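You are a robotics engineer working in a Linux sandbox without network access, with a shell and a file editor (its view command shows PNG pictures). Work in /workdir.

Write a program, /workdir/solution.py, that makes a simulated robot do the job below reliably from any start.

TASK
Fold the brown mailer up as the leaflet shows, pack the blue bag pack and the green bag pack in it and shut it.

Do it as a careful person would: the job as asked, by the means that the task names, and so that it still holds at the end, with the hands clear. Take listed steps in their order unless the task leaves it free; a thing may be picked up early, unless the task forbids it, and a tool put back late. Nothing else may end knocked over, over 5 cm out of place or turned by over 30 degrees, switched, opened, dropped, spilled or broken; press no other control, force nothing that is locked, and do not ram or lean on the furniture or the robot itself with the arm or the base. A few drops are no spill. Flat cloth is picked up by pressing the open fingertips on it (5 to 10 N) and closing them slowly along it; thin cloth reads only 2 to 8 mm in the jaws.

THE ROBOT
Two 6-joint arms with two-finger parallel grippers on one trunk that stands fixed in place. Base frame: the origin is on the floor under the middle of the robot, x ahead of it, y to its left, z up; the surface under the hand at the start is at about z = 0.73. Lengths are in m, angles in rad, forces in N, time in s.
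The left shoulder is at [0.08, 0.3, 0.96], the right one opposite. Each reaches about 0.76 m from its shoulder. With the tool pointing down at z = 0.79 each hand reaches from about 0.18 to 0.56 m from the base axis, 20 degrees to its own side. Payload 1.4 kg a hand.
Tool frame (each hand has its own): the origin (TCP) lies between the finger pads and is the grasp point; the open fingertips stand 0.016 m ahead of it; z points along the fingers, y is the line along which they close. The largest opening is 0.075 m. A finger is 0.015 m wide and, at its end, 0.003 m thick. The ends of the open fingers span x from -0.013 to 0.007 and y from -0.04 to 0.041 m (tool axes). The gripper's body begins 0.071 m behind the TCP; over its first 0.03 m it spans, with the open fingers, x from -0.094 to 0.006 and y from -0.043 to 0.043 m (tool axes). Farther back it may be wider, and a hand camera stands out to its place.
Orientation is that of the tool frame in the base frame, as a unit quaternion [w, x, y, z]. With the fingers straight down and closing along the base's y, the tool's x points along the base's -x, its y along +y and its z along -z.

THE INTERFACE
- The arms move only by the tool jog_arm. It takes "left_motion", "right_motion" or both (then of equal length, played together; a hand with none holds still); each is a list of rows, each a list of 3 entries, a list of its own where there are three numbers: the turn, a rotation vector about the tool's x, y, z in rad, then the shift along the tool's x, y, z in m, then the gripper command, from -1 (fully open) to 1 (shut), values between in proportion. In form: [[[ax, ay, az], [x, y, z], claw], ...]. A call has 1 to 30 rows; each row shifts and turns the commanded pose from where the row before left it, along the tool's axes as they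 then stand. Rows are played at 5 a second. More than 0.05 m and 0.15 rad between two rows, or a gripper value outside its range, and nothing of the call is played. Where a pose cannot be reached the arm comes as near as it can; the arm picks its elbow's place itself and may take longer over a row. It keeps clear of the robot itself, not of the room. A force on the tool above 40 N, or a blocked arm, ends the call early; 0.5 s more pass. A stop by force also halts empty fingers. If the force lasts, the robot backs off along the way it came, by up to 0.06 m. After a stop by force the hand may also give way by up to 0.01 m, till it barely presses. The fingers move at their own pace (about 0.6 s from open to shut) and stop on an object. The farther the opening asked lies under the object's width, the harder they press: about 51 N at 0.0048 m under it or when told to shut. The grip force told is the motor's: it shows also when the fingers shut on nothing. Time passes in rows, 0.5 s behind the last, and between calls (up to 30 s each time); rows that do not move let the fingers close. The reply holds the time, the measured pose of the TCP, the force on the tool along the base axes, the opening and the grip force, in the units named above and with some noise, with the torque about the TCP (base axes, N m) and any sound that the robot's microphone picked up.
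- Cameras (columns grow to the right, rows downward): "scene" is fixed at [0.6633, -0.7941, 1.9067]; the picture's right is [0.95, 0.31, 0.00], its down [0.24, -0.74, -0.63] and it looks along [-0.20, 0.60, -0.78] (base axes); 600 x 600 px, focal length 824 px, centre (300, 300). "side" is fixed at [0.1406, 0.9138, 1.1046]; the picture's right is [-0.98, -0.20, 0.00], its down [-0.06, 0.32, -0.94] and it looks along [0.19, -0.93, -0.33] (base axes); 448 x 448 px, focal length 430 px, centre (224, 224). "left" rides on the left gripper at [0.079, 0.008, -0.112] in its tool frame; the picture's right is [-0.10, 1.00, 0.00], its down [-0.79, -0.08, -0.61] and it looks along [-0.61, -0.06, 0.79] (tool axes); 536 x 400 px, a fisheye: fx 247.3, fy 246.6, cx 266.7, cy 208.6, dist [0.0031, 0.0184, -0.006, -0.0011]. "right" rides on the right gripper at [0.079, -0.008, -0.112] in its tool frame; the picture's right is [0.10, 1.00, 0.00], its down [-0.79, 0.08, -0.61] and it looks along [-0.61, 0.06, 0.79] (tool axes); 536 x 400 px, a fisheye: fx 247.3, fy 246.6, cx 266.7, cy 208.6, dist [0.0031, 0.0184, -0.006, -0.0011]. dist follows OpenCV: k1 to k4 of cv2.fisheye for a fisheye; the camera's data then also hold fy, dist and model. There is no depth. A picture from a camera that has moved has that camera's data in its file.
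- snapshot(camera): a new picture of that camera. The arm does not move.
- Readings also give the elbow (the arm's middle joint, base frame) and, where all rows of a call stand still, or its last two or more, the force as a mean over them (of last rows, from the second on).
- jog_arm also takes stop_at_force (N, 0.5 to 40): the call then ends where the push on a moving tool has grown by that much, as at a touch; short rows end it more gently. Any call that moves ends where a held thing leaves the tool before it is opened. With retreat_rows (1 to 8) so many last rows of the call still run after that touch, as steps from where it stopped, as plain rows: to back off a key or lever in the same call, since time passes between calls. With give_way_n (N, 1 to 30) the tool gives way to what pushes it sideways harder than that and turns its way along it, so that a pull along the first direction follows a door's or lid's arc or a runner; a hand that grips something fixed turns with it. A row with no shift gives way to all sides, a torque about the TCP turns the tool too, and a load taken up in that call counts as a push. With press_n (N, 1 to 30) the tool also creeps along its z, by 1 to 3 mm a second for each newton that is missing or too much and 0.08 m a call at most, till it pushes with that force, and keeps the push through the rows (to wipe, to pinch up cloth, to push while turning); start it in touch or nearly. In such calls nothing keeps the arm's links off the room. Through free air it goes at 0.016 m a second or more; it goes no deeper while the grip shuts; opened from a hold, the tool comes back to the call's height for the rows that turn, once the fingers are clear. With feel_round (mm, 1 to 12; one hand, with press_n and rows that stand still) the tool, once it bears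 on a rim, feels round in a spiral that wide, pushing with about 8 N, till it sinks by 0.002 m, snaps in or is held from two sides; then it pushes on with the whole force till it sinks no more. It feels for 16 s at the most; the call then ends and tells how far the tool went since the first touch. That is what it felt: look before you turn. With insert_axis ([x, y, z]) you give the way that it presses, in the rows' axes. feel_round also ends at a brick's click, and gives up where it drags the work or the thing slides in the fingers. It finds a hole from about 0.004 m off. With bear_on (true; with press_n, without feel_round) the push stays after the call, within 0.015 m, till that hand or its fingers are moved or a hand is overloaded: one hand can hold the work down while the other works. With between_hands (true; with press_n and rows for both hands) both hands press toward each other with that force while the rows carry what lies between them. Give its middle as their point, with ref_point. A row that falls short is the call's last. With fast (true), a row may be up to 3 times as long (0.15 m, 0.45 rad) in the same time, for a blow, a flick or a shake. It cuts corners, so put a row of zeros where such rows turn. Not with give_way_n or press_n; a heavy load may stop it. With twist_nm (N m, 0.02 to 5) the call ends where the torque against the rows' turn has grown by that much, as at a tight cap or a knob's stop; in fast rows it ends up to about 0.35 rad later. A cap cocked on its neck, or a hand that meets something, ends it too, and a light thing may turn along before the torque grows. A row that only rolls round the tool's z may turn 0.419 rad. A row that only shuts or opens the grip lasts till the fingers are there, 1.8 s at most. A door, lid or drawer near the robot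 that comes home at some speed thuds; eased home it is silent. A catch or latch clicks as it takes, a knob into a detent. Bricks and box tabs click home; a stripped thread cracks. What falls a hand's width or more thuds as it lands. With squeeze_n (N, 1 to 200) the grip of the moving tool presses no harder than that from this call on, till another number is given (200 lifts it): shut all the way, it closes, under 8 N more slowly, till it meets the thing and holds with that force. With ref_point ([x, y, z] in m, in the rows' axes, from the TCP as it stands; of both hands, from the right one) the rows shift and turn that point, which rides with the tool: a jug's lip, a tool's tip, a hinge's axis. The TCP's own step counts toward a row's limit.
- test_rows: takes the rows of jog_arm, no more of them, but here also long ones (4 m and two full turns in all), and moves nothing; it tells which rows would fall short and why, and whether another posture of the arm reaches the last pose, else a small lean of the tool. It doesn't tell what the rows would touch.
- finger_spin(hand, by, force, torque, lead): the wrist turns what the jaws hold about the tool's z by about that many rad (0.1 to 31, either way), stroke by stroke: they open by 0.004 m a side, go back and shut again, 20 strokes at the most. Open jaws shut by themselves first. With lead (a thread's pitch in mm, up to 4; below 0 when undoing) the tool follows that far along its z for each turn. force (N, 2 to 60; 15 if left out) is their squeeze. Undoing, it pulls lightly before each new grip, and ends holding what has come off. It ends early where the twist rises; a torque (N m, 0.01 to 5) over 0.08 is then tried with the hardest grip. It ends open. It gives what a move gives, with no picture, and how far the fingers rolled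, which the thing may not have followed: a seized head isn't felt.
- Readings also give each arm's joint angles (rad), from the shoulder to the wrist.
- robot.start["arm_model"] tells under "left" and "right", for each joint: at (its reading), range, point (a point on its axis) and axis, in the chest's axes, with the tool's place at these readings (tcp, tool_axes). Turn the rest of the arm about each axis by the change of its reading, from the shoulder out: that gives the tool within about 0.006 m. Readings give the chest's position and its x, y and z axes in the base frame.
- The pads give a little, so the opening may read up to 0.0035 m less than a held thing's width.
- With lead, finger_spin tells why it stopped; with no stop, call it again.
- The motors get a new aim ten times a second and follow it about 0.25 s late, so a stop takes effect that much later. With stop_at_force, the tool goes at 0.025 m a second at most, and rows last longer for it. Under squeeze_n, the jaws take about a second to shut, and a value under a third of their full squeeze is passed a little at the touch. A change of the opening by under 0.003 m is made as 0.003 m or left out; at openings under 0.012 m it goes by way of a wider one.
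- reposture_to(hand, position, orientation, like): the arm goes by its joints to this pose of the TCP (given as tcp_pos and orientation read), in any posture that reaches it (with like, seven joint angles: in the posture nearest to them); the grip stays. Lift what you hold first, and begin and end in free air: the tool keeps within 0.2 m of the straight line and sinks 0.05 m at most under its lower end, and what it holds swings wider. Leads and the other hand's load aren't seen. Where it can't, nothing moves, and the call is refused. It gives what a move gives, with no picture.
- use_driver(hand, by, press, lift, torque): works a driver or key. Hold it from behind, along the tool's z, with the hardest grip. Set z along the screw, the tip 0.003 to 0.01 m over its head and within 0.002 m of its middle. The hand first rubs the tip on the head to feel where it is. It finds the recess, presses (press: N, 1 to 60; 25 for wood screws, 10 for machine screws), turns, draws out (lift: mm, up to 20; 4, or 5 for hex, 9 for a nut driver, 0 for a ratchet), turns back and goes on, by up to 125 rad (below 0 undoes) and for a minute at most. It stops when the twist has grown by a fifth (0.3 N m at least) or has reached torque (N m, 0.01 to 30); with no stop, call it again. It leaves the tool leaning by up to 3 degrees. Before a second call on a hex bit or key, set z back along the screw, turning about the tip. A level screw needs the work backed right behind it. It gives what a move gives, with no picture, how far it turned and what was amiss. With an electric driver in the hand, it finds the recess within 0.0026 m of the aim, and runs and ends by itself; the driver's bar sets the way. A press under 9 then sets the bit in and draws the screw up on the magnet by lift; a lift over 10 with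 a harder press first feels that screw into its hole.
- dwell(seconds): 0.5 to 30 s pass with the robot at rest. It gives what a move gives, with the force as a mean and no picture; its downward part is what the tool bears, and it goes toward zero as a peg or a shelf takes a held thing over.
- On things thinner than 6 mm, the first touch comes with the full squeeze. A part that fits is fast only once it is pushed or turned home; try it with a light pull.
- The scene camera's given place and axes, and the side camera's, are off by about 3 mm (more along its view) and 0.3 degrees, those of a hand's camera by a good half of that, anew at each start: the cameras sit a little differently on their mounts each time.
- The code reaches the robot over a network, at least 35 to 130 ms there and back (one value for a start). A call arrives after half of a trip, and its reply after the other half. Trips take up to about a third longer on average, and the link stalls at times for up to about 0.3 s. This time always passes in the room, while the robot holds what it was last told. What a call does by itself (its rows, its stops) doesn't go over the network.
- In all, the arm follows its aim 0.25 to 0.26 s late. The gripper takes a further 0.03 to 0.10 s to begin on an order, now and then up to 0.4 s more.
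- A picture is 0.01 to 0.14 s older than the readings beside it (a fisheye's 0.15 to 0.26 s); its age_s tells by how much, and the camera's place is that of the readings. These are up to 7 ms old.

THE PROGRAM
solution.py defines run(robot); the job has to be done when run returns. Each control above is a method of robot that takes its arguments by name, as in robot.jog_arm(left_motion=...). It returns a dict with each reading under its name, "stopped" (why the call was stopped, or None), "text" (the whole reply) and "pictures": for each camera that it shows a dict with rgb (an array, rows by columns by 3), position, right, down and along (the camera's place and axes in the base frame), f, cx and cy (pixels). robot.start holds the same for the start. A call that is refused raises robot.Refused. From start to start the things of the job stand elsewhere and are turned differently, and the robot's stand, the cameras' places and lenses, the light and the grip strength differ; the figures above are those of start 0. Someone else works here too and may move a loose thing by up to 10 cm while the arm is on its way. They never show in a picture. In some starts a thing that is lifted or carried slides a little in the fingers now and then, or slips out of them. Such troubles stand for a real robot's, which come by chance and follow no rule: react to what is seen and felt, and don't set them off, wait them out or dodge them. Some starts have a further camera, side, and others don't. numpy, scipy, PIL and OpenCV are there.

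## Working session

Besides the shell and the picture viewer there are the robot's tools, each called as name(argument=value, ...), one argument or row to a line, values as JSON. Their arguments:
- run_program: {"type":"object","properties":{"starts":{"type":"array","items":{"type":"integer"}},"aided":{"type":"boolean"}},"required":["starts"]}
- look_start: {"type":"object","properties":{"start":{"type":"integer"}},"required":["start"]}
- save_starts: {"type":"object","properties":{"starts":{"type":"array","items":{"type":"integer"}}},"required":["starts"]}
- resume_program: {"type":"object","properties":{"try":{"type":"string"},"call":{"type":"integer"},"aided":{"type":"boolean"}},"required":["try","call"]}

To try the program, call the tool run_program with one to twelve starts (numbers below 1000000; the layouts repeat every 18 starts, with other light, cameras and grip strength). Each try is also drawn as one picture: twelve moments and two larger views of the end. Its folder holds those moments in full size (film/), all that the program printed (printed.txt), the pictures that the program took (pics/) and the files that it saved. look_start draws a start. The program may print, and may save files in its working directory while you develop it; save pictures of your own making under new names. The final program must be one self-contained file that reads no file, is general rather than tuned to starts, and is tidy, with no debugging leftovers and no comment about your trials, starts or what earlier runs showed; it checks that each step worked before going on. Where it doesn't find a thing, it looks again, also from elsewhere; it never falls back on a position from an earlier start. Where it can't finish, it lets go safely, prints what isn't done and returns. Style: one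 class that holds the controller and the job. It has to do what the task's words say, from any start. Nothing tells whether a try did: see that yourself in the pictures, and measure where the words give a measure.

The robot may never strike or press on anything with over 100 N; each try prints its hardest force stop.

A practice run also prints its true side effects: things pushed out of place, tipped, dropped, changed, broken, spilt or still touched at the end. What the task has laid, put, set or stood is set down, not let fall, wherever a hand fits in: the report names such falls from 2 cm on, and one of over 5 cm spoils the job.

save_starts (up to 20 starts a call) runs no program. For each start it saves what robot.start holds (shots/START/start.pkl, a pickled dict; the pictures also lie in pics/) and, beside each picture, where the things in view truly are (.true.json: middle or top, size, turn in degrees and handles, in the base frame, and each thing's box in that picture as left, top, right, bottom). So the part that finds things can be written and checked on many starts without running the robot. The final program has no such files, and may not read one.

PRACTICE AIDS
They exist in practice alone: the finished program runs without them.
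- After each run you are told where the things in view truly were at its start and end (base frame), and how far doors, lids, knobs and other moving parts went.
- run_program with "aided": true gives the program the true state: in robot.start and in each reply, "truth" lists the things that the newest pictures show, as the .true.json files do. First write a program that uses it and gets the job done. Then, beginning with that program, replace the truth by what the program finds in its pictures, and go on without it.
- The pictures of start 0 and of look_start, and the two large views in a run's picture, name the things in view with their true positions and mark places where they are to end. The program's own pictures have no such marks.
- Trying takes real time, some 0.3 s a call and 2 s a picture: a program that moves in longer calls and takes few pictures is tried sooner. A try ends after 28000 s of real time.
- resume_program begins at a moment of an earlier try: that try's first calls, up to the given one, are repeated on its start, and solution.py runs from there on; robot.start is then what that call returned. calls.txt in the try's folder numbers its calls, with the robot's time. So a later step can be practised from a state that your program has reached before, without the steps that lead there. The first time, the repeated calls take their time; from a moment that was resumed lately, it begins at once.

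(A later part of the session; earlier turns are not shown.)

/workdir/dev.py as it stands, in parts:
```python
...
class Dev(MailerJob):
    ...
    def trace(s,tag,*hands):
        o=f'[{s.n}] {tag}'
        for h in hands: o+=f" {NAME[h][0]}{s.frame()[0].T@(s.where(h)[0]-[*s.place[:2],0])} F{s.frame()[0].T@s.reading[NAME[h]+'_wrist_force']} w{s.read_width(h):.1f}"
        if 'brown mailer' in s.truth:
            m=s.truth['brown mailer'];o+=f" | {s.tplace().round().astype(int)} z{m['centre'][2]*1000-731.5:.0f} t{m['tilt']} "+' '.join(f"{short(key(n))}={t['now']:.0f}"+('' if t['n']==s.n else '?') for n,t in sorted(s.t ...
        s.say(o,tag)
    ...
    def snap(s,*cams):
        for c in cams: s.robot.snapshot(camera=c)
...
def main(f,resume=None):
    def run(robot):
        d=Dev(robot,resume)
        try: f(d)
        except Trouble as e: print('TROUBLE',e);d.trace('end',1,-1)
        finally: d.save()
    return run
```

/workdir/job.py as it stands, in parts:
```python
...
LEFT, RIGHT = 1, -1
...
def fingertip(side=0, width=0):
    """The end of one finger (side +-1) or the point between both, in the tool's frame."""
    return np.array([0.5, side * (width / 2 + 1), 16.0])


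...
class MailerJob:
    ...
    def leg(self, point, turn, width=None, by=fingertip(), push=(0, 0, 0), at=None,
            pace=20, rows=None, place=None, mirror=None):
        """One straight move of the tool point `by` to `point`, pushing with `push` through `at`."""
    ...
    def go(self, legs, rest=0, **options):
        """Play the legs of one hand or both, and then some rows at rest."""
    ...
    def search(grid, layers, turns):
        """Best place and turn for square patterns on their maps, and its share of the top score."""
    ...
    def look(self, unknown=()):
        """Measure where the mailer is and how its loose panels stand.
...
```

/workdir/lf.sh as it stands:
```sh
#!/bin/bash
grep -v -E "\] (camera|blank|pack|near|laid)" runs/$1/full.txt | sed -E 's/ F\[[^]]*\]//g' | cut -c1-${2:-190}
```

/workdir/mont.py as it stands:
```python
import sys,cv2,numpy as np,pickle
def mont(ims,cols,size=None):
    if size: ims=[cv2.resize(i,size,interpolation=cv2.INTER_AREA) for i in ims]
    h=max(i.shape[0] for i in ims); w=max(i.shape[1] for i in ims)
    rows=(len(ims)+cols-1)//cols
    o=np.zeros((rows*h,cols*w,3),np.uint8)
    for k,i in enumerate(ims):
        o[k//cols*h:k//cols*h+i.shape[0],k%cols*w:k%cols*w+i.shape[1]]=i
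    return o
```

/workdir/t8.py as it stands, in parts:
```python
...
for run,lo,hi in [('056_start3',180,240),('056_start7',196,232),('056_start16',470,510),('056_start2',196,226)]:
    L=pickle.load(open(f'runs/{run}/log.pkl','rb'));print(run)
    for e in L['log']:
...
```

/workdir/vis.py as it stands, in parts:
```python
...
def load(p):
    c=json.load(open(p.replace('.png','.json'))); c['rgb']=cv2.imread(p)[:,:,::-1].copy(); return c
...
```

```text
truly, parts that move: brown mailer left inner wall turns from 90 (shut) to 0 (open) degrees: 0 at the start, 0 to 110.9 on the way, 98.1 at the end; brown mailer right front ear turns from 90 (shut) to 0 (open) degrees: -0 at the start, -19.8 to 141.3 on the way, 89.5 at the end; brown mailer right inner wall turns from 90 (shut) to 0 (open) degrees: 0 at the start, 0 to 113 on the way, 97.7 at the end; brown mailer right wall top turns from 90 (shut) to 0 (open) degrees: 0 at the start, 0 to 95.6 on the way, 81.5 at the end; brown mailer right outer wall turns from 90 (shut) to 0 (open) degrees: -0 at the start, -0 to 90.4 on the way, 89.6 at the end; brown mailer left wall top turns from 90 (shut) to 0 (open) degrees: 0 at the start, 0 to 98.5 on the way, 81.1 at the end; brown mailer left outer wall turns from 90 (shut) to 0 (open) degrees: -0 at the start, -0 to 90.4 on the way, 89.6 at the end; brown mailer front wall turns from 90 (shut) to 0 (open) degrees: 0 at the start, 0 to 145.1 on the way, 89.4 at the end
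The mailer is folded, packed and shut.

start 44: the program ran to its end; ended at 1170 s after 432 calls; force stops 1, the hardest at 40 N; side effects: none; picture: runs/067_start44/film.png
truly, at the start (base frame, m): brown mailer middle [0.447, 0.058, 0.731], turned -141.0 degrees; blue bag pack middle [0.526, 0.361, 0.738], turned -81.0 degrees; brown mailer inside top [0.45, 0.055, 0.733], turned -141.0 degrees; green bag pack middle [0.437, -0.307, 0.738], turned 57.0 degrees; brown mailer right inner wall middle [0.3, -0.06, 0.731], turned to 0.0 degrees (shut 90.0, open 0.0); brown mailer right wall top middle [0.325, -0.039, 0.731], turned to 0.0 degrees (shut 90.0, open 0.0); brown mailer right outer wall middle [0.351, -0.019, 0.731], turned to -0.0 degrees (shut 90.0, open 0.0); brown mailer right back ear middle [0.41, -0.077, 0.731], turned to 0.0 degrees (shut 90.0, open 0.0); brown mailer right front ear middle [0.307, 0.051, 0.731], turned to -0.0 degrees (shut 90.0, open 0.0); brown mailer right lid wing middle [0.47, -0.136, 0.731], turned to 0.0 degrees (shut 90.0, open 0.0); brown mailer back wall middle [0.499, -0.007, 0.731], turned to -0.0 degrees (shut 90.0, open 0.0); brown mailer lid middle [0.55, -0.071, 0.731], turned to -0.0 degrees (shut 90.0, open 0.0); brown mailer front wall middle [0.395, 0.123, 0.731], turned to 0.0 degrees (shut 90.0, open 0.0); brown mailer tuck flap middle [0.599, -0.132, 0.731], turned to -0.0 degrees (shut 90.0, open 0.0); brown mailer left back ear middle [0.587, 0.065, 0.731], turned to 0.0 degrees (shut 90.0, open 0.0); brown mailer left outer wall middle [0.543, 0.135, 0.731], turned to -0.0 degrees (shut 90.0, open 0.0)
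truly, at the end (base frame, m): brown mailer middle [0.45, -0.08, 0.731], turned 15.0 degrees; blue bag pack middle [0.449, -0.084, 0.741], turned -164.0 degrees; brown mailer inside top [0.449, -0.076, 0.733], turned 15.0 degrees; green bag pack middle [0.452, -0.08, 0.758], turned -164.0 degrees; brown mailer left front ear middle [0.371, -0.134, 0.76], turned to 89.5 degrees (shut 90.0, open 0.0); brown mailer left wall top middle [0.363, -0.104, 0.791], turned to 81.7 degrees (shut 90.0, open 0.0); brown mailer left outer wall middle [0.36, -0.105, 0.761], turned to 89.6 degrees (shut 90.0, open 0.0); brown mailer left inner wall middle [0.367, -0.103, 0.763], turned to 97.6 degrees (shut 90.0, open 0.0); brown mailer left lid wing middle [0.376, -0.1, 0.767], turned to 103.2 degrees (shut 90.0, open 0.0); brown mailer front wall middle [0.465, -0.133, 0.761], turned to 89.4 degrees (shut 90.0, open 0.0); brown mailer tuck flap middle [0.464, -0.13, 0.76], turned to 88.1 degrees (shut 90.0, open 0.0); brown mailer left back ear middle [0.356, -0.075, 0.759], turned to 89.5 degrees (shut 90.0, open 0.0); brown mailer lid middle [0.45, -0.08, 0.788], turned to 91.5 degrees (shut 90.0, open 0.0); brown mailer right front ear middle [0.545, -0.086, 0.76], turned to 89.5 degrees (shut 90.0, open 0.0); brown mailer back wall middle [0.436, -0.029, 0.761], turned to 91.0 degrees (shut 90.0, open 0.0); brown mailer right lid wing middle [0.524, -0.059, 0.767], turned to 103.2 degrees (shut 90.0, open 0.0)
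truly, parts that move: brown mailer right inner wall turns from 90 (shut) to 0 (open) degrees: 0 at the start, 0 to 112.2 on the way, 98.1 at the end; brown mailer right wall top turns from 90 (shut) to 0 (open) degrees: 0 at the start, 0 to 95.5 on the way, 81.1 at the end; brown mailer right outer wall turns from 90 (shut) to 0 (open) degrees: -0 at the start, -0 to 90.4 on the way, 89.6 at the end; brown mailer right back ear turns from 90 (shut) to 0 (open) degrees: 0 at the start, -27.7 to 147.7 on the way, 89.5 at the end; brown mailer right front ear turns from 90 (shut) to 0 (open) degrees: -0 at the start, -17.1 to 150.1 on the way, 89.5 at the end; brown mailer right lid wing turns from 90 (shut) to 0 (open) degrees: 0 at the start, -4.3 to 172 on the way, 103.2 at the end; brown mailer back wall turns from 90 (shut) to 0 (open) degrees: -0 at the start, -0.4 to 149.2 on the way, 91 at the end; brown mailer lid turns from 90 (shut) to 0 (open) degrees: -0 at the start, -1.4 to 91.5 on the way, 91.5 at the end
Setback: stopped in row 2 (right hand): the force on the tool passed its limit at 40 N (the readings are from after the stop).
The mailer is folded, packed and shut.

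start 45: the program ran to its end; ended at 1209 s after 463 calls; force stops 0; side effects: none; picture: runs/067_start45/film.png
truly, at the start (base frame, m): brown mailer middle [0.533, -0.047, 0.731], turned 47.0 degrees; blue bag pack middle [0.489, 0.256, 0.738], turned -22.0 degrees; brown mailer inside top [0.53, -0.045, 0.733], turned 47.0 degrees; green bag pack middle [0.354, -0.359, 0.738], turned 30.0 degrees; brown mailer tuck flap middle [0.354, 0.117, 0.731], turned to -0.0 degrees (shut 90.0, open 0.0); brown mailer lid middle [0.411, 0.065, 0.731], turned to -0.0 degrees (shut 90.0, open 0.0); brown mailer right lid wing middle [0.481, 0.141, 0.731], turned to 0.0 degrees (shut 90.0, open 0.0); brown mailer left inner wall middle [0.406, -0.186, 0.731], turned to 0.0 degrees (shut 90.0, open 0.0); brown mailer left lid wing middle [0.341, -0.011, 0.731], turned to 0.0 degrees (shut 90.0, open 0.0); brown mailer left back ear middle [0.396, -0.076, 0.731], turned to 0.0 degrees (shut 90.0, open 0.0); brown mailer left wall top middle [0.427, -0.162, 0.731], turned to 0.0 degrees (shut 90.0, open 0.0); brown mailer back wall middle [0.471, 0.009, 0.731], turned to -0.0 degrees (shut 90.0, open 0.0); brown mailer right back ear middle [0.549, 0.092, 0.731], turned to 0.0 degrees (shut 90.0, open 0.0); brown mailer left outer wall middle [0.45, -0.138, 0.731], turned to -0.0 degrees (shut 90.0, open 0.0); brown mailer left front ear middle [0.516, -0.187, 0.731], turned to -0.0 degrees (shut 90.0, open 0.0); brown mailer right outer wall middle [0.616, 0.043, 0.731], turned to -0.0 degrees (shut 90.0, open 0.0)
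truly, at the end (base frame, m): brown mailer middle [0.454, -0.078, 0.731], turned 12.0 degrees; blue bag pack middle [0.452, -0.081, 0.741], turned 10.0 degrees; brown mailer inside top [0.453, -0.074, 0.733], turned 12.0 degrees; green bag pack middle [0.461, -0.082, 0.758], turned -169.0 degrees; brown mailer left front ear middle [0.372, -0.126, 0.76], turned to 89.5 degrees (shut 90.0, open 0.0); brown mailer left wall top middle [0.365, -0.096, 0.791], turned to 80.8 degrees (shut 90.0, open 0.0); brown mailer left outer wall middle [0.362, -0.097, 0.761], turned to 89.6 degrees (shut 90.0, open 0.0); brown mailer left inner wall middle [0.369, -0.096, 0.763], turned to 98.4 degrees (shut 90.0, open 0.0); brown mailer front wall middle [0.465, -0.131, 0.761], turned to 89.4 degrees (shut 90.0, open 0.0); brown mailer left lid wing middle [0.378, -0.093, 0.767], turned to 103.2 degrees (shut 90.0, open 0.0); brown mailer tuck flap middle [0.464, -0.129, 0.76], turned to 88.0 degrees (shut 90.0, open 0.0); brown mailer left back ear middle [0.359, -0.067, 0.759], turned to 89.5 degrees (shut 90.0, open 0.0); brown mailer lid middle [0.454, -0.078, 0.788], turned to 91.5 degrees (shut 90.0, open 0.0); brown mailer right front ear middle [0.548, -0.09, 0.76], turned to 89.5 degrees (shut 90.0, open 0.0); brown mailer back wall middle [0.443, -0.026, 0.761], turned to 91.0 degrees (shut 90.0, open 0.0); brown mailer right lid wing middle [0.529, -0.062, 0.767], turned to 103.3 degrees (shut 90.0, open 0.0)
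truly, parts that move: brown mailer tuck flap turns from 90 (shut) to 0 (open) degrees: -0 at the start, -1 to 115.7 on the way, 88 at the end; brown mailer lid turns from 90 (shut) to 0 (open) degrees: -0 at the start, -1.3 to 91.5 on the way, 91.5 at the end; brown mailer right lid wing turns from 90 (shut) to 0 (open) degrees: 0 at the start, 0 to 172 on the way, 103.3 at the end; brown mailer left inner wall turns from 90 (shut) to 0 (open) degrees: 0 at the start, 0 to 112.4 on the way, 98.4 at the end; brown mailer left lid wing turns from 90 (shut) to 0 (open) degrees: 0 at the start, -2.8 to 172 on the way, 103.2 at the end; brown mailer left back ear turns from 90 (shut) to 0 (open) degrees: 0 at the start, -25.8 to 150.5 on the way, 89.5 at the end; brown mailer left wall top turns from 90 (shut) to 0 (open) degrees: 0 at the start, 0 to 95.4 on the way, 80.8 at the end; brown mailer back wall turns from 90 (shut) to 0 (open) degrees: -0 at the start, -0.2 to 148.1 on the way, 91 at the end
The mailer is folded, packed and shut.

start 46: the program ran to its end; ended at 975 s after 411 calls; force stops 0; side effects: none; picture: runs/067_start46/film.png
truly, at the start (base frame, m): brown mailer middle [0.37, 0.041, 0.731], turned -107.0 degrees; blue bag pack middle [0.437, 0.379, 0.738], turned 4.0 degrees; brown mailer inside top [0.374, 0.04, 0.733], turned -107.0 degrees; green bag pack middle [0.503, -0.232, 0.738], turned -156.0 degrees; brown mailer right outer wall middle [0.333, -0.077, 0.731], turned to -0.0 degrees (shut 90.0, open 0.0); brown mailer right wall top middle [0.324, -0.108, 0.731], turned to 0.0 degrees (shut 90.0, open 0.0); brown mailer right inner wall middle [0.314, -0.139, 0.731], turned to 0.0 degrees (shut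 90.0, open 0.0); brown mailer right front ear middle [0.258, -0.043, 0.731], turned to -0.0 degrees (shut 90.0, open 0.0); brown mailer right back ear middle [0.415, -0.092, 0.731], turned to 0.0 degrees (shut 90.0, open 0.0); brown mailer front wall middle [0.291, 0.066, 0.731], turned to 0.0 degrees (shut 90.0, open 0.0); brown mailer back wall middle [0.45, 0.016, 0.731], turned to -0.0 degrees (shut 90.0, open 0.0); brown mailer right lid wing middle [0.498, -0.108, 0.731], turned to 0.0 degrees (shut 90.0, open 0.0); brown mailer left front ear middle [0.326, 0.174, 0.731], turned to -0.0 degrees (shut 90.0, open 0.0); brown mailer lid middle [0.528, -0.009, 0.731], turned to -0.0 degrees (shut 90.0, open 0.0); brown mailer left outer wall middle [0.407, 0.158, 0.731], turned to -0.0 degrees (shut 90.0, open 0.0); brown mailer left wall top middle [0.417, 0.19, 0.731], turned to 0.0 degrees (shut 90.0, open 0.0)
truly, at the end (base frame, m): brown mailer middle [0.429, 0.004, 0.731], turned -90.0 degrees; blue bag pack middle [0.399, 0.469, 0.738], turned 1.0 degrees; brown mailer inside top [0.433, 0.004, 0.733], turned -90.0 degrees; green bag pack middle [0.404, -0.466, 0.738], turned 179.0 degrees; brown mailer left inner wall middle [0.43, 0.187, 0.75], turned to -0.3 degrees (shut 90.0, open 0.0); brown mailer left wall top middle [0.43, 0.16, 0.734], turned to 30.9 degrees (shut 90.0, open 0.0); brown mailer left lid wing middle [0.487, 0.107, 0.843], turned to -1.3 degrees (shut 90.0, open 0.0); brown mailer right lid wing middle [0.486, -0.1, 0.843], turned to -1.2 degrees (shut 90.0, open 0.0); brown mailer left outer wall middle [0.43, 0.127, 0.732], turned to 0.4 degrees (shut 90.0, open 0.0); brown mailer left front ear middle [0.4, 0.097, 0.759],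 turned to 84.4 degrees (shut 90.0, open 0.0); brown mailer right wall top middle [0.429, -0.086, 0.791], turned to 79.8 degrees (shut 90.0, open 0.0); brown mailer right front ear middle [0.399, -0.086, 0.759], turned to 89.5 degrees (shut 90.0, open 0.0); brown mailer right outer wall middle [0.429, -0.089, 0.761], turned to 89.6 degrees (shut 90.0, open 0.0); brown mailer left back ear middle [0.47, 0.113, 0.76], turned to 36.9 degrees (shut 90.0, open 0.0); brown mailer right inner wall middle [0.429, -0.082, 0.763], turned to 99.4 degrees (shut 90.0, open 0.0); brown mailer right back ear middle [0.459, -0.086, 0.76], turned to 89.5 degrees (shut 90.0, open 0.0)
truly, parts that move: brown mailer right outer wall turns from 90 (shut) to 0 (open) degrees: -0 at the start, -0 to 90.5 on the way, 89.6 at the end; brown mailer right wall top turns from 90 (shut) to 0 (open) degrees: 0 at the start, 0 to 89 on the way, 79.8 at the end; brown mailer right inner wall turns from 90 (shut) to 0 (open) degrees: 0 at the start, 0 to 112.7 on the way, 99.4 at the end; brown mailer right front ear turns from 90 (shut) to 0 (open) degrees: -0 at the start, -20.4 to 141.7 on the way, 89.5 at the end; brown mailer right back ear turns from 90 (shut) to 0 (open) degrees: 0 at the start, -24.9 to 151.4 on the way, 89.5 at the end; brown mailer front wall turns from 90 (shut) to 0 (open) degrees: 0 at the start, 0 to 145.3 on the way, 90.5 at the end; brown mailer back wall turns from 90 (shut) to 0 (open) degrees: -0 at the start, -0 to 147.9 on the way, 88.7 at the end; brown mailer right lid wing turns from 90 (shut) to 0 (open) degrees: 0 at the start, -1.8 to 1 on the way, -1.2 at the end
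Setback: the rolled side is not in the jaws.
Setback: the rolled side is not in the jaws.
Setback: the rolled side is not in the jaws.
Setback: the rolled side is not in the jaws.
Setback: the rolled side is not in the jaws.
Stopped, because the panel ('outer', 1) does not stay folded. Not done: roll the side walls over; put the packs in; fold the wings and the tuck flap; shut the lid.

start 47: the program ran to its end; ended at 402 s after 218 calls; force stops 0; side effects: none; picture: runs/067_start47/film.png
truly, at the start (base frame, m): brown mailer middle [0.447, -0.026, 0.731], turned -123.0 degrees; blue bag pack middle [0.602, 0.293, 0.738], turned 4.0 degrees; brown mailer inside top [0.45, -0.028, 0.733], turned -123.0 degrees; green bag pack middle [0.431, -0.418, 0.738], turned 2.0 degrees; brown mailer right inner wall middle [0.344, -0.183, 0.731], turned to 0.0 degrees (shut 90.0, open 0.0); brown mailer right wall top middle [0.362, -0.156, 0.731], turned to 0.0 degrees (shut 90.0, open 0.0); brown mailer right outer wall middle [0.38, -0.129, 0.731], turned to -0.0 degrees (shut 90.0, open 0.0); brown mailer right back ear middle [0.454, -0.166, 0.731], turned to 0.0 degrees (shut 90.0, open 0.0); brown mailer right front ear middle [0.316, -0.076, 0.731], turned to -0.0 degrees (shut 90.0, open 0.0); brown mailer right lid wing middle [0.53, -0.203, 0.731], turned to 0.0 degrees (shut 90.0, open 0.0); brown mailer back wall middle [0.517, -0.071, 0.731], turned to -0.0 degrees (shut 90.0, open 0.0); brown mailer front wall middle [0.377, 0.02, 0.731], turned to 0.0 degrees (shut 90.0, open 0.0); brown mailer lid middle [0.586, -0.116, 0.731], turned to -0.0 degrees (shut 90.0, open 0.0); brown mailer tuck flap middle [0.651, -0.159,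 0.731], turned to -0.0 degrees (shut 90.0, open 0.0); brown mailer left back ear middle [0.578, 0.025, 0.731], turned to 0.0 degrees (shut 90.0, open 0.0); brown mailer left outer wall middle [0.514, 0.077, 0.731], turned to -0.0 degrees (shut 90.0, open 0.0)
truly, at the end (base frame, m): brown mailer middle [0.436, 0.039, 0.732], turned -153.0 degrees; blue bag pack middle [0.399, 0.477, 0.738], turned 0.0 degrees; brown mailer inside top [0.438, 0.035, 0.733], turned -153.0 degrees; green bag pack middle [0.431, -0.418, 0.738], turned 2.0 degrees; brown mailer right lid wing middle [0.418, -0.156, 0.732], turned to 0.0 degrees (shut 90.0, open 0.0); brown mailer front wall middle [0.398, 0.113, 0.732], turned to 0.0 degrees (shut 90.0, open 0.0); brown mailer left front ear middle [0.501, 0.163, 0.732], turned to 0.1 degrees (shut 90.0, open 0.0); brown mailer right back ear middle [0.371, -0.086, 0.732], turned to 0.0 degrees (shut 90.0, open 0.0); brown mailer tuck flap middle [0.545, -0.179, 0.732], turned to 0.0 degrees (shut 90.0, open 0.0); brown mailer right front ear middle [0.297, 0.061, 0.732], turned to 0.2 degrees (shut 90.0, open 0.0); brown mailer right inner wall middle [0.268, -0.046, 0.732], turned to -0.0 degrees (shut 90.0, open 0.0); brown mailer lid middle [0.51, -0.109, 0.732], turned to -0.0 degrees (shut 90.0, open 0.0); brown mailer right wall top middle [0.297, -0.031, 0.732], turned to 0.0 degrees (shut 90.0, open 0.0); brown mailer right outer wall middle [0.326, -0.017, 0.732], turned to 0.0 degrees (shut 90.0, open 0.0); brown mailer back wall middle [0.473, -0.036, 0.732], turned to -0.0 degrees (shut 90.0, open 0.0); brown mailer left outer wall middle [0.546, 0.094, 0.732], turned to 0.0 degrees (shut 90.0, open 0.0)
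truly, parts that move: brown mailer right inner wall turns from 90 (shut) to 0 (open) degrees: 0 at the start, 0 to 0 on the way, -0 at the end; brown mailer right wall top turns from 90 (shut) to 0 (open) degrees: 0 at the start, 0 to 0 on the way, 0 at the end; brown mailer right outer wall turns from 90 (shut) to 0 (open) degrees: -0 at the start, -0 to 0.1 on the way, 0 at the end; brown mailer right back ear turns from 90 (shut) to 0 (open) degrees: 0 at the start, 0 to 0 on the way, 0 at the end; brown mailer right front ear turns from 90 (shut) to 0 (open) degrees: -0 at the start, -0 to 0.2 on the way, 0.2 at the end; brown mailer right lid wing turns from 90 (shut) to 0 (open) degrees: 0 at the start, 0 to 0 on the way, 0 at the end; brown mailer back wall turns from 90 (shut) to 0 (open) degrees: -0 at the start, -0 to -0 on the way, -0 at the end; brown mailer front wall turns from 90 (shut) to 0 (open) degrees: 0 at the start, 0 to 0 on the way, 0 at the end
Setback: the front wall is not in the jaws.
Setback: the front wall is not in the jaws.
Setback: the edge of the front wall is not pinched.
Setback: the edge of the front wall is not pinched.
Setback: the edge of the front wall is not pinched.
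Stopped, because the panel front does not stay folded. Not done: raise the front and back walls; fold the ears in; roll the side walls over; put the packs in; fold the wings and the tuck flap; shut the lid.
```

```bash
cd /workdir; for s in 38 41; do echo == $s; awk '/MARK fold_ear-11/{p=1} p' runs/067_start$s/full.txt | sed -E 's/ (Lbe|Lfe)=[0-9?-]+//g; s/ z-?0 t0//' | cut -c1-190 | head -22; done
```

```text
== 38
MARK fold_ear-11 233 t=674.6
[235] nudged r[61.2 77.6 28.9] F[ 7.9  2.  -4. ] w0.0 | [423  -6   3] z2 t2 back=93 front=93 Rbe=88 Rfe=92
[239] look [430.8   4.5   1.9] 0.87 223 err [ 7.8 10.5 -1.1] t0 back=88(88)
[242] under r[-12.4 193.6  25.7] F[ 4.5  2.8 -2.7] w0.0 | [424  -2   4] back=88 front=92 Rbe=88 Rfe=92 Ri=8 Ro=16 Rt=9
[243] up r[-8.2 87.8 99.4] F[-4.1  5.2  0.8] w30.7 | [424  -2   4] back=88? front=92 Rbe=90 Rfe=92 Ri=13 Ro=90 Rt=19
[246] over r[-8.8 89.7 23.9] F[-1.1 -3.8  4.9] w17.3 | [425  -1   5] back=88 front=91 Rbe=89 Rfe=90 Ri=101 Ro=89 Rt=72
[247] squeezed r[-12.2  90.1  19. ] F[ 3.8 -3.7 -0.3] w8.6 | [424  -2   4] back=87 front=88 Rbe=90 Rfe=90 Ri=109 Ro=90 Rt=71
[249] stroked r[-14.6  91.7   6.7] F[ 2.7 -0.6 16.1] w9.6 | [424  -2   4] back=87 front=88 Rbe=90 Rfe=90 Ri=107 Ro=90 Rt=73
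[251] squeezed r[-11.8  92.   19.1] F[ 3.5 -2.6  0.1] w8.4 | [422  -4   3] back=86 front=86 Rbe=90 Rfe=90 Ri=113 Ro=90 Rt=67
[253] stroked r[-14.1  93.    6.1] F[-0.3  0.4 14.9] w9.4 | [422  -4   2] back=86 front=86 Rbe=90 Rfe=90 Ri=110 Ro=90 Rt=70
[255] squeezed r[-12.   92.5  18.8] F[ 4.3 -2.6 -5.4] w8.4 | [422  -4   2] back=85 front=90 Rbe=90 Rfe=90 Ri=115 Ro=90 Rt=65
[257] stroked r[-14.8  93.5   5.2] F[ 0.1 -0.5 15.6] w9.1 | [422  -4   2] back=85 front=90 Rbe=90 Rfe=90 Ri=113 Ro=90 Rt=67
[259] squeezed r[-11.8  92.4  18.3] F[ 4.2 -2.3 -5. ] w8.4 | [421  -4   2] back=84 front=84 Rbe=90 Rfe=90 Ri=117 Ro=90 Rt=63
[261] stroked r[-14.9  93.8   4.7] F[ 1.1 -0.3 15.8] w9.4 | [421  -5   2] back=84 front=84 Rbe=90 Rfe=90 Ri=114 Ro=90 Rt=66
[263] squeezed r[-9.6 93.6 19.7] F[ 4.8 -3.1 -4.3] w8.2 | [420  -6   2] back=84 front=92 Rbe=90 Rfe=90 Ri=120 Ro=90 Rt=60
[265] stroked r[-11.1  94.5   8. ] F[ 0.8 -0.9 16.1] w9.1 | [420  -6   2] back=84 front=92 Rbe=90 Rfe=90 Ri=118 Ro=90 Rt=61
[266] WITHDRAW the tabs do not click
[286] look [423.   -3.9   2.7] 0.89 367 err [ 6.   7.1 -0.3] t0 back=83(83) Ro=54(52)
[289] grip front wall l[-57.4  47.8  35.3] F[-1.4  1.1  3.1] w2.4 | [415 -10   7] back=83 front=92 Rbe=86 Rfe=89 Ri=71 Ro=52? Rt=41?
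[294] look [427.3   2.1   3.8] 0.79 159 err [ 5.3  9.1 -0.2] t0 back=82(82)
[296] nudged r[62.5 77.6 31.5] F[ 8.5  2.4 -2.9] w0.0 | [416 -11   0] back=82 front=93 Rbe=86 Rfe=89 Ri=71 Ro=56 Rt=41
[300] look [424.5   0.9   1.2] 0.88 190 err [ 7.5 10.9  0.2] t0 back=80(80)
== 41
MARK fold_ear-11 219 t=663.1
[221] nudged r[62.6 72.1 33.1] F[ 7.   1.4 -3.4] w0.0 | [435  -2   2] z2 t3 back=92 front=92 Rbe=90 Rfe=89
[225] look [432.8  -0.3   1.8] 0.96 333 err [-3.2  1.7 -0.2] t0 back=89(89)
[228] under r[-10.1 189.2  24. ] F[ 4.6  2.2 -3.6] w0.0 | [435   4   3] back=88 front=92 Rbe=90 Rfe=89 Ri=7 Ro=15 Rt=8
[229] up r[-5.7 84.7 97.9] F[-4.1  4.4  1.2] w31.0 | [435   3   3] back=88? front=92 Rbe=90 Rfe=91 Ri=13 Ro=90 Rt=21
[232] over r[-2.8 84.  28.9] F[-1.3 -3.4  7. ] w15.4 | [435   3   3] back=88 front=91 Rbe=89 Rfe=90 Ri=96 Ro=89 Rt=75
[233] squeezed r[-4.8 85.8 19.2] F[ 3.2 -4.2 -3.6] w8.3 | [435   4   3] back=87 front=87 Rbe=90 Rfe=90 Ri=110 Ro=90 Rt=70
[235] stroked r[-10.2  88.    4.2] F[ 0.9 -1.4 16.7] w9.4 | [435   4   2] back=87 front=87 Rbe=90 Rfe=90 Ri=107 Ro=90 Rt=74
[237] squeezed r[-10.1  88.1  13.4] F[ 4.9 -4.6 -5.9] w8.3 | [434   2   2] back=87 front=85 Rbe=90 Rfe=90 Ri=110 Ro=90 Rt=70
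[239] stroked r[-11.6  88.9   4.2] F[-0.6 -1.8 17.7] w9.1 | [434   2   2] back=87 front=85 Rbe=90 Rfe=90 Ri=109 Ro=90 Rt=71
[241] squeezed r[-8.1 88.5 15.5] F[ 4.8 -5.3 -5.4] w8.3 | [433   1   1] back=86 front=89 Rbe=90 Rfe=90 Ri=113 Ro=90 Rt=67
[243] stroked r[-10.6  89.8   4.4] F[-0.7 -0.2 16.4] w9.1 | [433   1   1] back=86 front=89 Rbe=90 Rfe=90 Ri=112 Ro=90 Rt=68
[245] squeezed r[-5.7 88.4 17.2] F[ 4.8 -3.5 -5.2] w8.3 | [433   1   2] back=86 front=84 Rbe=90 Rfe=90 Ri=114 Ro=90 Rt=66
[247] stroked r[-8.1 89.   5.2] F[ 0.7 -1.  15.8] w9.3 | [433   1   2] back=86 front=83 Rbe=90 Rfe=90 Ri=110 Ro=90 Rt=70
[249] squeezed r[-6.2 89.1 16.2] F[ 5.  -3.4 -5. ] w8.3 | [432   0   1] back=85 front=92 Rbe=90 Rfe=90 Ri=116 Ro=90 Rt=64
[251] stroked r[-10.4  90.6   3.7] F[ 0.4 -0.6 18.6] w9.3 | [432   0   1] back=85 front=92 Rbe=90 Rfe=90 Ri=115 Ro=90 Rt=65
[252] WITHDRAW the tabs do not click
[272] look [432.5   5.3   1.3] 0.87 360 err [-1.5  3.3  0.3] t0 back=84(84) Ro=46(52)
[275] grip front wall l[-53.1  47.7  34.8] F[1.1 0.4 0.8] w2.6 | [437   1   3] back=83 front=90 Rbe=87 Rfe=89 Ri=69 Ro=52? Rt=41?
[280] look [434.2  -4.1   2.3] 0.91 270 err [-2.8 -0.1  0.3] t0 back=83(83)
[282] nudged r[68.  71.6 35.2] F[ 7.8  1.4 -1.8] w0.0 | [433  -7   0] z2 t3 back=83 front=92 Rbe=87 Rfe=89 Ri=69 Ro=54 Rt=41
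[286] look [431.8  -7.    0.3] 0.90 309 err [-1.2  0.   0.3] t0 back=82(81)
```

```bash
cd /workdir; cat > t19.py <<'EOF'
"""side rolls: first squeeze of each side"""
import glob,re,sys
for f in sorted(sum((glob.glob(f'runs/{a}*/full.txt') for a in sys.argv[1:]),[])):
    L=open(f).read().split('\n');o=[];seen=set();look=None
    for i,l in enumerate(L):
        if '] look' in l: look=re.search(r'err \[([^]]*)\]',l)[1].split()
        m=re.match(r'\[\d+\] over ([lr])\[([^]]*)\].* w([\d.]+) ',l)
        if m and 'Ri=' in l and m[1] not in seen:
            seen.add(m[1]);S=m[1].upper();g=lambda l,k:(re.search(' '+k+r'=(-?\d+)',l) or [0,'-'])[1]
            n=0;first=''
            for k in L[i+1:]:
                if 'squeezed' in k:
                    n+=1
                    if n==1: first=f"sq b{g(k,'back')} f{g(k,'front')} t{g(k,S+'t')}"
                if 'stroked' in k and n==1: first+=f" st t{g(k,S+'t')} i{g(k,S+'i')}"
                if 'MARK' in k or 'WITHDRAW' in k: break
            p=[round(float(x)) for x in m[2].split()]
            o.append(f"{S} e({look[0]},{look[1]}) {p} b{g(l,'back')} f{g(l,'front')} t{g(l,S+'t')} {first} n{n}{'X' if 'WITH' in k else ''}")
    print(f[6:8]+f[14:16],' | '.join(o))
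EOF
python t19.py 061 064 067
```

```text
6118 R e(-2.9,0.4) [-8, 83, 34] b86 f90 t98 sq b86 f86 t68 st t82 i99 n1 | L e(-1.4,0.7) [-4, 84, 32] b88 f91 t97 sq b88 f88 t73 st t81 i100 n1
6119 R e(0.1,-7.4) [-6, 83, 34] b88 f91 t95 sq b87 f86 t71 st t82 i99 n1 | L e(-0.9,-9.3) [-5, 82, 33] b88 f91 t96 sq b87 f87 t71 st t81 i100 n1
6120 R e(8.8,-3.5) [-3, 84, 32] b88 f90 t95 sq b87 f85 t68 st t81 i99 n1 | L e(9.1,-2.7) [-5, 85, 30] b88 f90 t98 sq b88 f86 t69 st t81 i100 n1
6121 R e(14.1,-2.2) [-8, 89, 31] b87 f89 t98 sq b86 f85 t67 st t82 i99 n1 | L e(15.,-3.2) [-6, 82, 32] b88 f90 t95 sq b88 f86 t68 st t81 i99 n1
6122 R e(11.4,-4.9) [-5, 82, 34] b88 f90 t95 sq b86 f86 t68 st t82 i99 n1 | L e(11.9,-5.8) [-8, 84, 30] b88 f91 t98 sq b88 f87 t70 st t81 i99 n1
6123 R e(-2.4,-5.4) [-6, 82, 33] b88 f90 t98 sq b88 f86 t66 st t81 i100 n1 | L e(-0.8,-7.7) [-8, 83, 34] b88 f91 t96 sq b88 f87 t69 st t81 i99 n1
6124 R e(1.2,2.7) [-5, 76, 35] b88 f90 t94 sq b86 f86 t68 st t81 i100 n1 | L e(2.9,1.8) [-10, 85, 32] b88 f91 t98 sq b88 f88 t71 st t81 i100 n1
6125 R e(6.,-1.3) [-4, 80, 36] b88 f91 t96 sq b86 f87 t68 st t81 i100 n1 | L e(4.7,-1.) [-8, 84, 32] b88 f90 t96 sq b88 f87 t71 st t81 i100 n1
6126 R e(-0.3,-10.5) [-10, 83, 31] b86 f90 t95 sq b86 f86 t68 st t82 i99 n1 | L e(1.6,-10.6) [-7, 79, 33] b88 f91 t96 sq b88 f87 t70 st t82 i99 n1
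6427 
6428 R e(0.6,0.8) [-8, 87, 31] b88 f89 t96 sq b87 f85 t70 st t81 i99 n1 | L e(2.6,-2.3) [-7, 82, 35] b88 f90 t96 sq b88 f87 t68 st t82 i99 n1
6429 R e(0.9,3.8) [-9, 84, 34] b88 f89 t96 sq b88 f85 t67 st t81 i99 n1 | L e(2.3,2.6) [-5, 84, 35] b88 f90 t96 sq b88 f88 t72 st t82 i99 n1
6430 R e(0.2,0.8) [-6, 80, 33] b88 f90 t96 sq b87 f86 t72 st t80 i100 n1 | L e(-4.,1.6) [-6, 84, 33] b88 f90 t96 sq b88 f87 t70 st t82 i99 n1
6431 R e(7.,-0.4) [-5, 83, 33] b88 f90 t96 sq b87 f86 t69 st t81 i99 n1 | L e(4.9,-0.9) [-6, 82, 34] b88 f90 t96 sq b88 f87 t71 st t81 i99 n1
6432 R e(8.9,-6.3) [-8, 85, 32] b64 f90 t96 sq b62 f86 t69 st t81 i100 n1 | L e(9.2,-7.1) [-4, 79, 42] b72 f91 t43 sq b72 f87 t50 st t43 i110 n5X
6433 R e(2.7,0.2) [-6, 76, 32] b88 f91 t96 sq b86 f86 t68 st t81 i99 n1 | L e(4.5,1.1) [-6, 78, 30] b88 f91 t96 sq b88 f88 t72 st t81 i99 n1
6434 R e(0.7,0.8) [-8, 84, 32] b89 f88 t96 sq b88 f84 t72 st t81 i99 n1 | L e(0.3,1.4) [-7, 86, 33] b88 f90 t96 sq b88 f88 t72 st t81 i99 n1
6435 R e(7.,1.1) [-9, 81, 34] b88 f90 t96 sq b86 f86 t68 st t82 i99 n1 | L e(6.7,1.6) [-6, 81, 33] b88 f90 t96 sq b88 f87 t72 st t81 i99 n1
6736 R e(1.6,5.6) [-6, 83, 33] b88 f89 t96 sq b87 f85 t68 st t81 i99 n1 | L e(-1.3,5.3) [-7, 86, 34] b88 f91 t96 sq b88 f88 t69 st t81 i100 n1
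6737 R e(11.1,2.9) [-5, 83, 36] b88 f89 t96 sq b88 f86 t71 st t81 i100 n1 | L e(10.5,2.6) [-6, 83, 34] b88 f90 t96 sq b87 f87 t71 st t81 i99 n1
6738 R e(7.8,10.5) [-9, 90, 24] b88 f91 t72 sq b87 f88 t71 st t73 i107 n5X
6739 R e(6.4,7.2) [-5, 85, 33] b87 f89 t97 sq b86 f85 t67 st t81 i99 n1 | L e(8.2,4.9) [-5, 83, 34] b88 f90 t96 sq b88 f86 t68 st t81 i99 n1
6740 R e(0.4,5.5) [-2, 80, 36] b88 f90 t99 sq b86 f86 t68 st t81 i100 n1 | L e(0.5,4.8) [-6, 82, 30] b88 f91 t96 sq b88 f88 t69 st t80 i100 n1
6741 R e(-3.2,1.7) [-3, 84, 29] b88 f91 t75 sq b87 f87 t70 st t74 i107 n5X
6742 R e(-0.6,7.1) [-7, 80, 35] b87 f91 t94 sq b86 f87 t68 st t81 i99 n1 | L e(2.9,6.4) [-7, 73, 33] b88 f91 t98 sq b88 f87 t69 st t81 i99 n1
6743 R e(-3.1,-1.) [0, 79, 36] b88 f91 t96 sq b86 f87 t67 st t82 i99 n1 | L e(-4.4,0.5) [-8, 86, 30] b88 f91 t95 sq b88 f87 t69 st t81 i99 n1
6744 R e(-5.6,4.3) [-9, 81, 33] b89 f91 t96 sq b88 f87 t68 st t81 i99 n1 | L e(-3.6,4.2) [-7, 82, 35] b89 f91 t98 sq b89 f88 t72 st t81 i99 n1
6745 R e(4.3,11.2) [-8, 86, 33] b87 f89 t98 sq b86 f85 t67 st t81 i99 n1 | L e(2.2,10.6) [-6, 83, 34] b88 f90 t95 sq b88 f86 t68 st t81 i99 n1
6746 R e(1.8,-1.3) [-9, 88, 31] b84 f89 t89 sq b84 f85 t67 st t80 i100 n1 | L e(2.6,-3.) [-16, 103, 17] b88 f90 t28 sq b88 f90 t28 n1X
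6747 
```

```bash
cd /workdir; awk '/MARK fold_ear-11/{p=1} p' runs/067_start39/full.txt | sed -E 's/ (Lbe|Lfe)=[0-9?-]+//g; s/ z-?0 t0//' | cut -c1-190 | head -10; cat > cmp.py <<'EOF'
import sys,pickle,cv2,numpy as np
from mont import mont
# cmp.py cols scale crop(x0,y0,x1,y1) run:n ...
ims=[];c=[int(x) for x in sys.argv[3].split(',')];cache={}
for a in sys.argv[4:]:
    run,ns=a.split(':');run=run if 'start' in run else run[:3]+'_start'+run[3:]
    D={e['n']:e for e in pickle.load(open(f'runs/{run}/log.pkl','rb'))['log']}
    for n in ns.split(','):
        im=D[int(n)]['cam']['rgb'][c[1]:c[3],c[0]:c[2],::-1].copy();im=cv2.resize(im,None,fx=float(sys.argv[2]),fy=float(sys.argv[2]),interpolation=cv2.INTER_CUBIC)
        im=(255*(im/255.)**.7).astype(np.uint8);cv2.putText(im,f'{run[9:]}:{n}',(5,22),0,.7,(0,0,255),2);ims.append(im)
cv2.imwrite('v/a.png',mont(ims,int(sys.argv[1])))
EOF
grep -E "\] (over|stroked)" runs/067_start39/full.txt | cut -c1-20 | head
```

```text
MARK fold_ear-11 193 t=608.5
[195] nudged r[63.1 73.3 33.7] F[ 6.1  0.1 -3.2] w0.0 | [436  -7   2] z4 t3 back=92 front=91 Rbe=90 Rfe=87
[199] look [442.4   0.2   1.4] 0.93 330 err [ 6.4  7.2 -0.6] t0 back=89(89)
[202] under r[ -9.7 189.1  24.6] F[ 4.8  1.7 -3.2] w0.0 | [436  -4   3] back=88 front=89 Rbe=90 Rfe=87 Ri=8 Ro=16 Rt=8
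[203] up r[-6.9 86.2 98.2] F[-4.6  4.6  1.8] w30.8 | [436  -4   3] back=88? front=89 Rbe=90 Rfe=90 Ri=13 Ro=90 Rt=22
[206] over r[-5.2 85.4 33.1] F[-5.3 -1.7 16.7] w18.3 | [436  -4   3] back=87 front=89 Rbe=89 Rfe=89 Ri=64 Ro=89 Rt=97
[207] squeezed r[-2.7 87.9 22. ] F[ 4.8 -5.6 -2.7] w8.6 | [436  -3   3] back=86 front=85 Rbe=90 Rfe=90 Ri=113 Ro=90 Rt=67
SOUND 208 click, click
[209] stroked r[-9.9 88.4  3. ] F[ 1.  -1.7 14.3] w9.4 | [435  -3   2] back=87 front=85 Rbe=90 Rfe=90 Ri=99 Ro=90 Rt=81
[214] look [439.6   4.7   1. ] 0.91 282 err [6.6 9.7 0. ] t1 back=89(88) Ro=94(90)
[136] over r[ 25.4 1
[206] over r[-5.2 85
[209] stroked r[-9.9
[235] over l[-5.2 82
[238] stroked l[-13.
```

```bash
cd /workdir; python cmp.py 3 1.7 130,60,410,300 06739:206,209 06738:246,249 06741:232,235; python - <<'EOF'
import cv2,numpy as np
EOF
```

```text
(no output)
```

View /workdir/v/a.png

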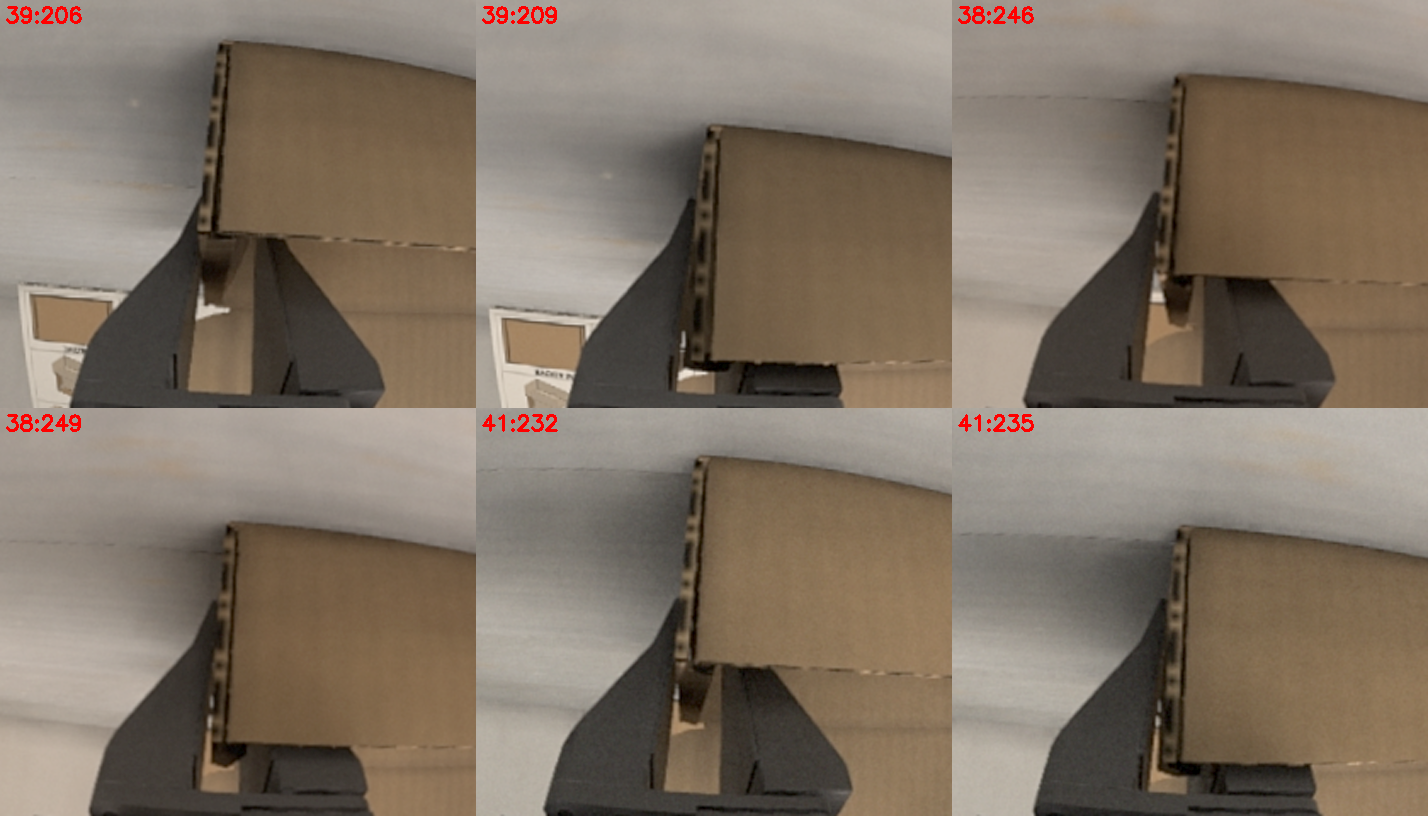

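```bash
cd /workdir; for f in runs/06[147]*/full.txt; do grep -E "\] under" $f | sed -E 's/.*under ([lr]).* back=([0-9]+).* front=([0-9]+).*/\1 \2 \3/' | tr '\n' ';'; echo -n "${f:14:2} | "; done; echo; cat > solution.py <<'EOF'
import sys; sys.path.insert(0,'/workdir')
from dev import *
def f(d):
    hand=RIGHT;d.HIDE='left'
    def jaws(height, width, press=0, **more):
        return d.leg((-10, 96, height), (0, 0, -36), width, fingertip(1, max(width, 10)), (0, 0, -press), **more)
    for sq,pr in ((14,18),(22,21),(4,14)):
        with suppress(Trouble):
            d.go({hand: [jaws(18, 0, rows=2), jaws(10, 0, pr, rows=8), jaws(10, 0, pr, rows=2)]}, squeeze_n=sq)
        d.snap('right');d.trace(f'stroked {sq}',hand)
        d.go({hand: jaws(14, 0, rows=4)})
        if d.clicks>=2: break
        d.go({hand: [jaws(14, 14, rows=4), jaws(24, 14, rows=4), jaws(24, 0, rows=7)]},squeeze_n=sq);d.trace('regrip',hand)
run=main(f,('067_start38',247))
EOF
```

```text
r 88 90;l 88 91;18 | r 88 91;l 88 91;19 | r 88 90;l 88 90;20 | r 88 89;l 88 90;21 | r 88 90;l 88 91;22 | r 89 90;l 88 90;23 | r 89 90;l 88 91;24 | r 88 91;l 88 90;25 | r 88 90;l 88 91;26 | 27 | r 88 89;l 88 90;28 | r 88 89;l 88 90;29 | r 88 90;l 88 90;30 | r 88 90;l 88 90;31 | r 88 90;l 72 91;32 | r 86 91;r 88 91;l 88 91;33 | r 89 88;l 88 90;34 | r 89 90;l 88 90;35 | r 89 89;l 88 90;36 | r 88 89;l 88 90;37 | r 88 92;38 | r 88 89;l 88 90;39 | r 88 91;l 88 91;40 | r 88 92;41 | r 88 92;l 88 91;42 | r 88 91;l 88 91;43 | r 89 91;l 89 91;44 | r 88 89;l 88 90;45 | r 83 89;l 88 90;l 88 90;l 88 91;l 89 91;l 89 91;46 | 47 | 
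```

resume_program(
  try="067_start38",
  call=247,
  aided=true,
)

```text
start 38: the program ran to its end; ended at 732 s after 11 calls; force stops 0; side effects: order box front is still touched; order box right side is still touched; order box right inner is still touched; picture: runs/068_start38/film.png
truly, at the start (base frame, m): brown mailer middle [0.435, -0.049, 0.731], turned -158.0 degrees; blue bag pack middle [0.552, 0.258, 0.738], turned -71.0 degrees; brown mailer inside top [0.437, -0.052, 0.733], turned -158.0 degrees; green bag pack middle [0.317, -0.287, 0.738], turned -96.0 degrees; brown mailer right inner wall middle [0.261, -0.119, 0.731], turned to 0.0 degrees (shut 90.0, open 0.0); brown mailer right wall top middle [0.291, -0.107, 0.731], turned to 0.0 degrees (shut 90.0, open 0.0); brown mailer right back ear middle [0.361, -0.167, 0.731], turned to 0.0 degrees (shut 90.0, open 0.0); brown mailer right outer wall middle [0.321, -0.095, 0.731], turned to -0.0 degrees (shut 90.0, open 0.0); brown mailer right lid wing middle [0.402, -0.241, 0.731], turned to 0.0 degrees (shut 90.0, open 0.0); brown mailer right front ear middle [0.299, -0.015, 0.731], turned to -0.0 degrees (shut 90.0, open 0.0); brown mailer back wall middle [0.467, -0.126, 0.731], turned to -0.0 degrees (shut 90.0, open 0.0); brown mailer lid middle [0.498, -0.202, 0.731], turned to -0.0 degrees (shut 90.0, open 0.0); brown mailer front wall middle [0.404, 0.029, 0.731], turned to 0.0 degrees (shut 90.0, open 0.0); brown mailer tuck flap middle [0.527, -0.274, 0.731], turned to -0.0 degrees (shut 90.0, open 0.0); brown mailer left back ear middle [0.571, -0.082, 0.731], turned to 0.0 degrees (shut 90.0, open 0.0); brown mailer left lid wing middle [0.594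, -0.163, 0.731], turned to 0.0 degrees (shut 90.0, open 0.0)
truly, at the end (base frame, m): brown mailer middle [0.422, -0.003, 0.731], turned -87.0 degrees; blue bag pack middle [0.404, 0.453, 0.738], turned 2.0 degrees; brown mailer inside top [0.426, -0.003, 0.733], turned -87.0 degrees; green bag pack middle [0.403, -0.476, 0.738], turned 180.0 degrees; brown mailer right inner wall middle [0.426, -0.09, 0.763], turned to 100.2 degrees (shut 90.0, open 0.0); brown mailer right outer wall middle [0.427, -0.096, 0.761], turned to 90.0 degrees (shut 90.0, open 0.0); brown mailer right front ear middle [0.395, -0.094, 0.761], turned to 89.5 degrees (shut 90.0, open 0.0); brown mailer right wall top middle [0.427, -0.093, 0.791], turned to 80.2 degrees (shut 90.0, open 0.0); brown mailer left front ear middle [0.387, 0.088, 0.761], turned to 84.2 degrees (shut 90.0, open 0.0); brown mailer right back ear middle [0.458, -0.091, 0.761], turned to 89.5 degrees (shut 90.0, open 0.0); brown mailer front wall middle [0.367, -0.005, 0.761], turned to 87.8 degrees (shut 90.0, open 0.0); brown mailer left back ear middle [0.45, 0.089, 0.761], turned to 88.2 degrees (shut 90.0, open 0.0); brown mailer left outer wall middle [0.417, 0.12, 0.732], turned to 0.7 degrees (shut 90.0, open 0.0); brown mailer right lid wing middle [0.487, -0.104, 0.843], turned to -1.3 degrees (shut 90.0, open 0.0); brown mailer back wall middle [0.478, 0.0, 0.761], turned to 87.7 degrees (shut 90.0, open 0.0); brown mailer left wall top middle [0.415, 0.153, 0.732], turned to 0.6 degrees (shut 90.0, open 0.0)
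truly, parts that move: brown mailer right inner wall turns from 90 (shut) to 0 (open) degrees: 0 at the start, 0 to 109 on the way, 100.2 at the end; brown mailer right wall top turns from 90 (shut) to 0 (open) degrees: 0 at the start, 0 to 80.2 on the way, 80.2 at the end; brown mailer right back ear turns from 90 (shut) to 0 (open) degrees: 0 at the start, -23.9 to 147.5 on the way, 89.5 at the end; brown mailer right outer wall turns from 90 (shut) to 0 (open) degrees: -0 at the start, -0 to 90.4 on the way, 90 at the end; brown mailer right lid wing turns from 90 (shut) to 0 (open) degrees: 0 at the start, -8.9 to 1.9 on the way, -1.3 at the end; brown mailer right front ear turns from 90 (shut) to 0 (open) degrees: -0 at the start, -15.2 to 153.9 on the way, 89.5 at the end; brown mailer back wall turns from 90 (shut) to 0 (open) degrees: -0 at the start, -0.2 to 148 on the way, 87.7 at the end; brown mailer lid turns from 90 (shut) to 0 (open) degrees: -0 at the start, -1.7 to 0.4 on the way, -0.5 at the end
```

```bash
cd /workdir; cat runs/068_start38/full.txt
```

```text
[249] stroked 14 r[-17.4  93.    8. ] F[-1.3  0.5 22.6] w9.4 | [424  -2   4] z-0 t0 back=87 front=88 Rbe=90 Rfe=90 Ri=104 Ro=90 Rt=77
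[251] regrip r[-10.1  90.9  26.8] F[ 2.9 -2.9 -0.2] w9.1 | [423  -3   3] z0 t0 back=87 front=88 Rbe=90 Rfe=90 Ri=104 Ro=90 Rt=76
[253] stroked 22 r[-16.4  94.9  18. ] F[-5.9  1.4 33.7] w8.9 | [423  -3   3] z-0 t0 back=87 front=88 Rbe=90 Rfe=90 Ri=104 Ro=90 Rt=76
[255] regrip r[-9.8 90.8 27.5] F[ 3.1 -3.6 -0.3] w9.1 | [422  -3   3] z0 t0 back=87 front=88 Rbe=90 Rfe=90 Ri=105 Ro=90 Rt=75
SOUND 256 click, click
[257] stroked 4 r[-11.9  91.5  20. ] F[-6.1  2.7 26.4] w9.1 | [422  -3   3] z-0 t0 back=88 front=88 Rbe=90 Rfe=90 Ri=100 Ro=90 Rt=80
```

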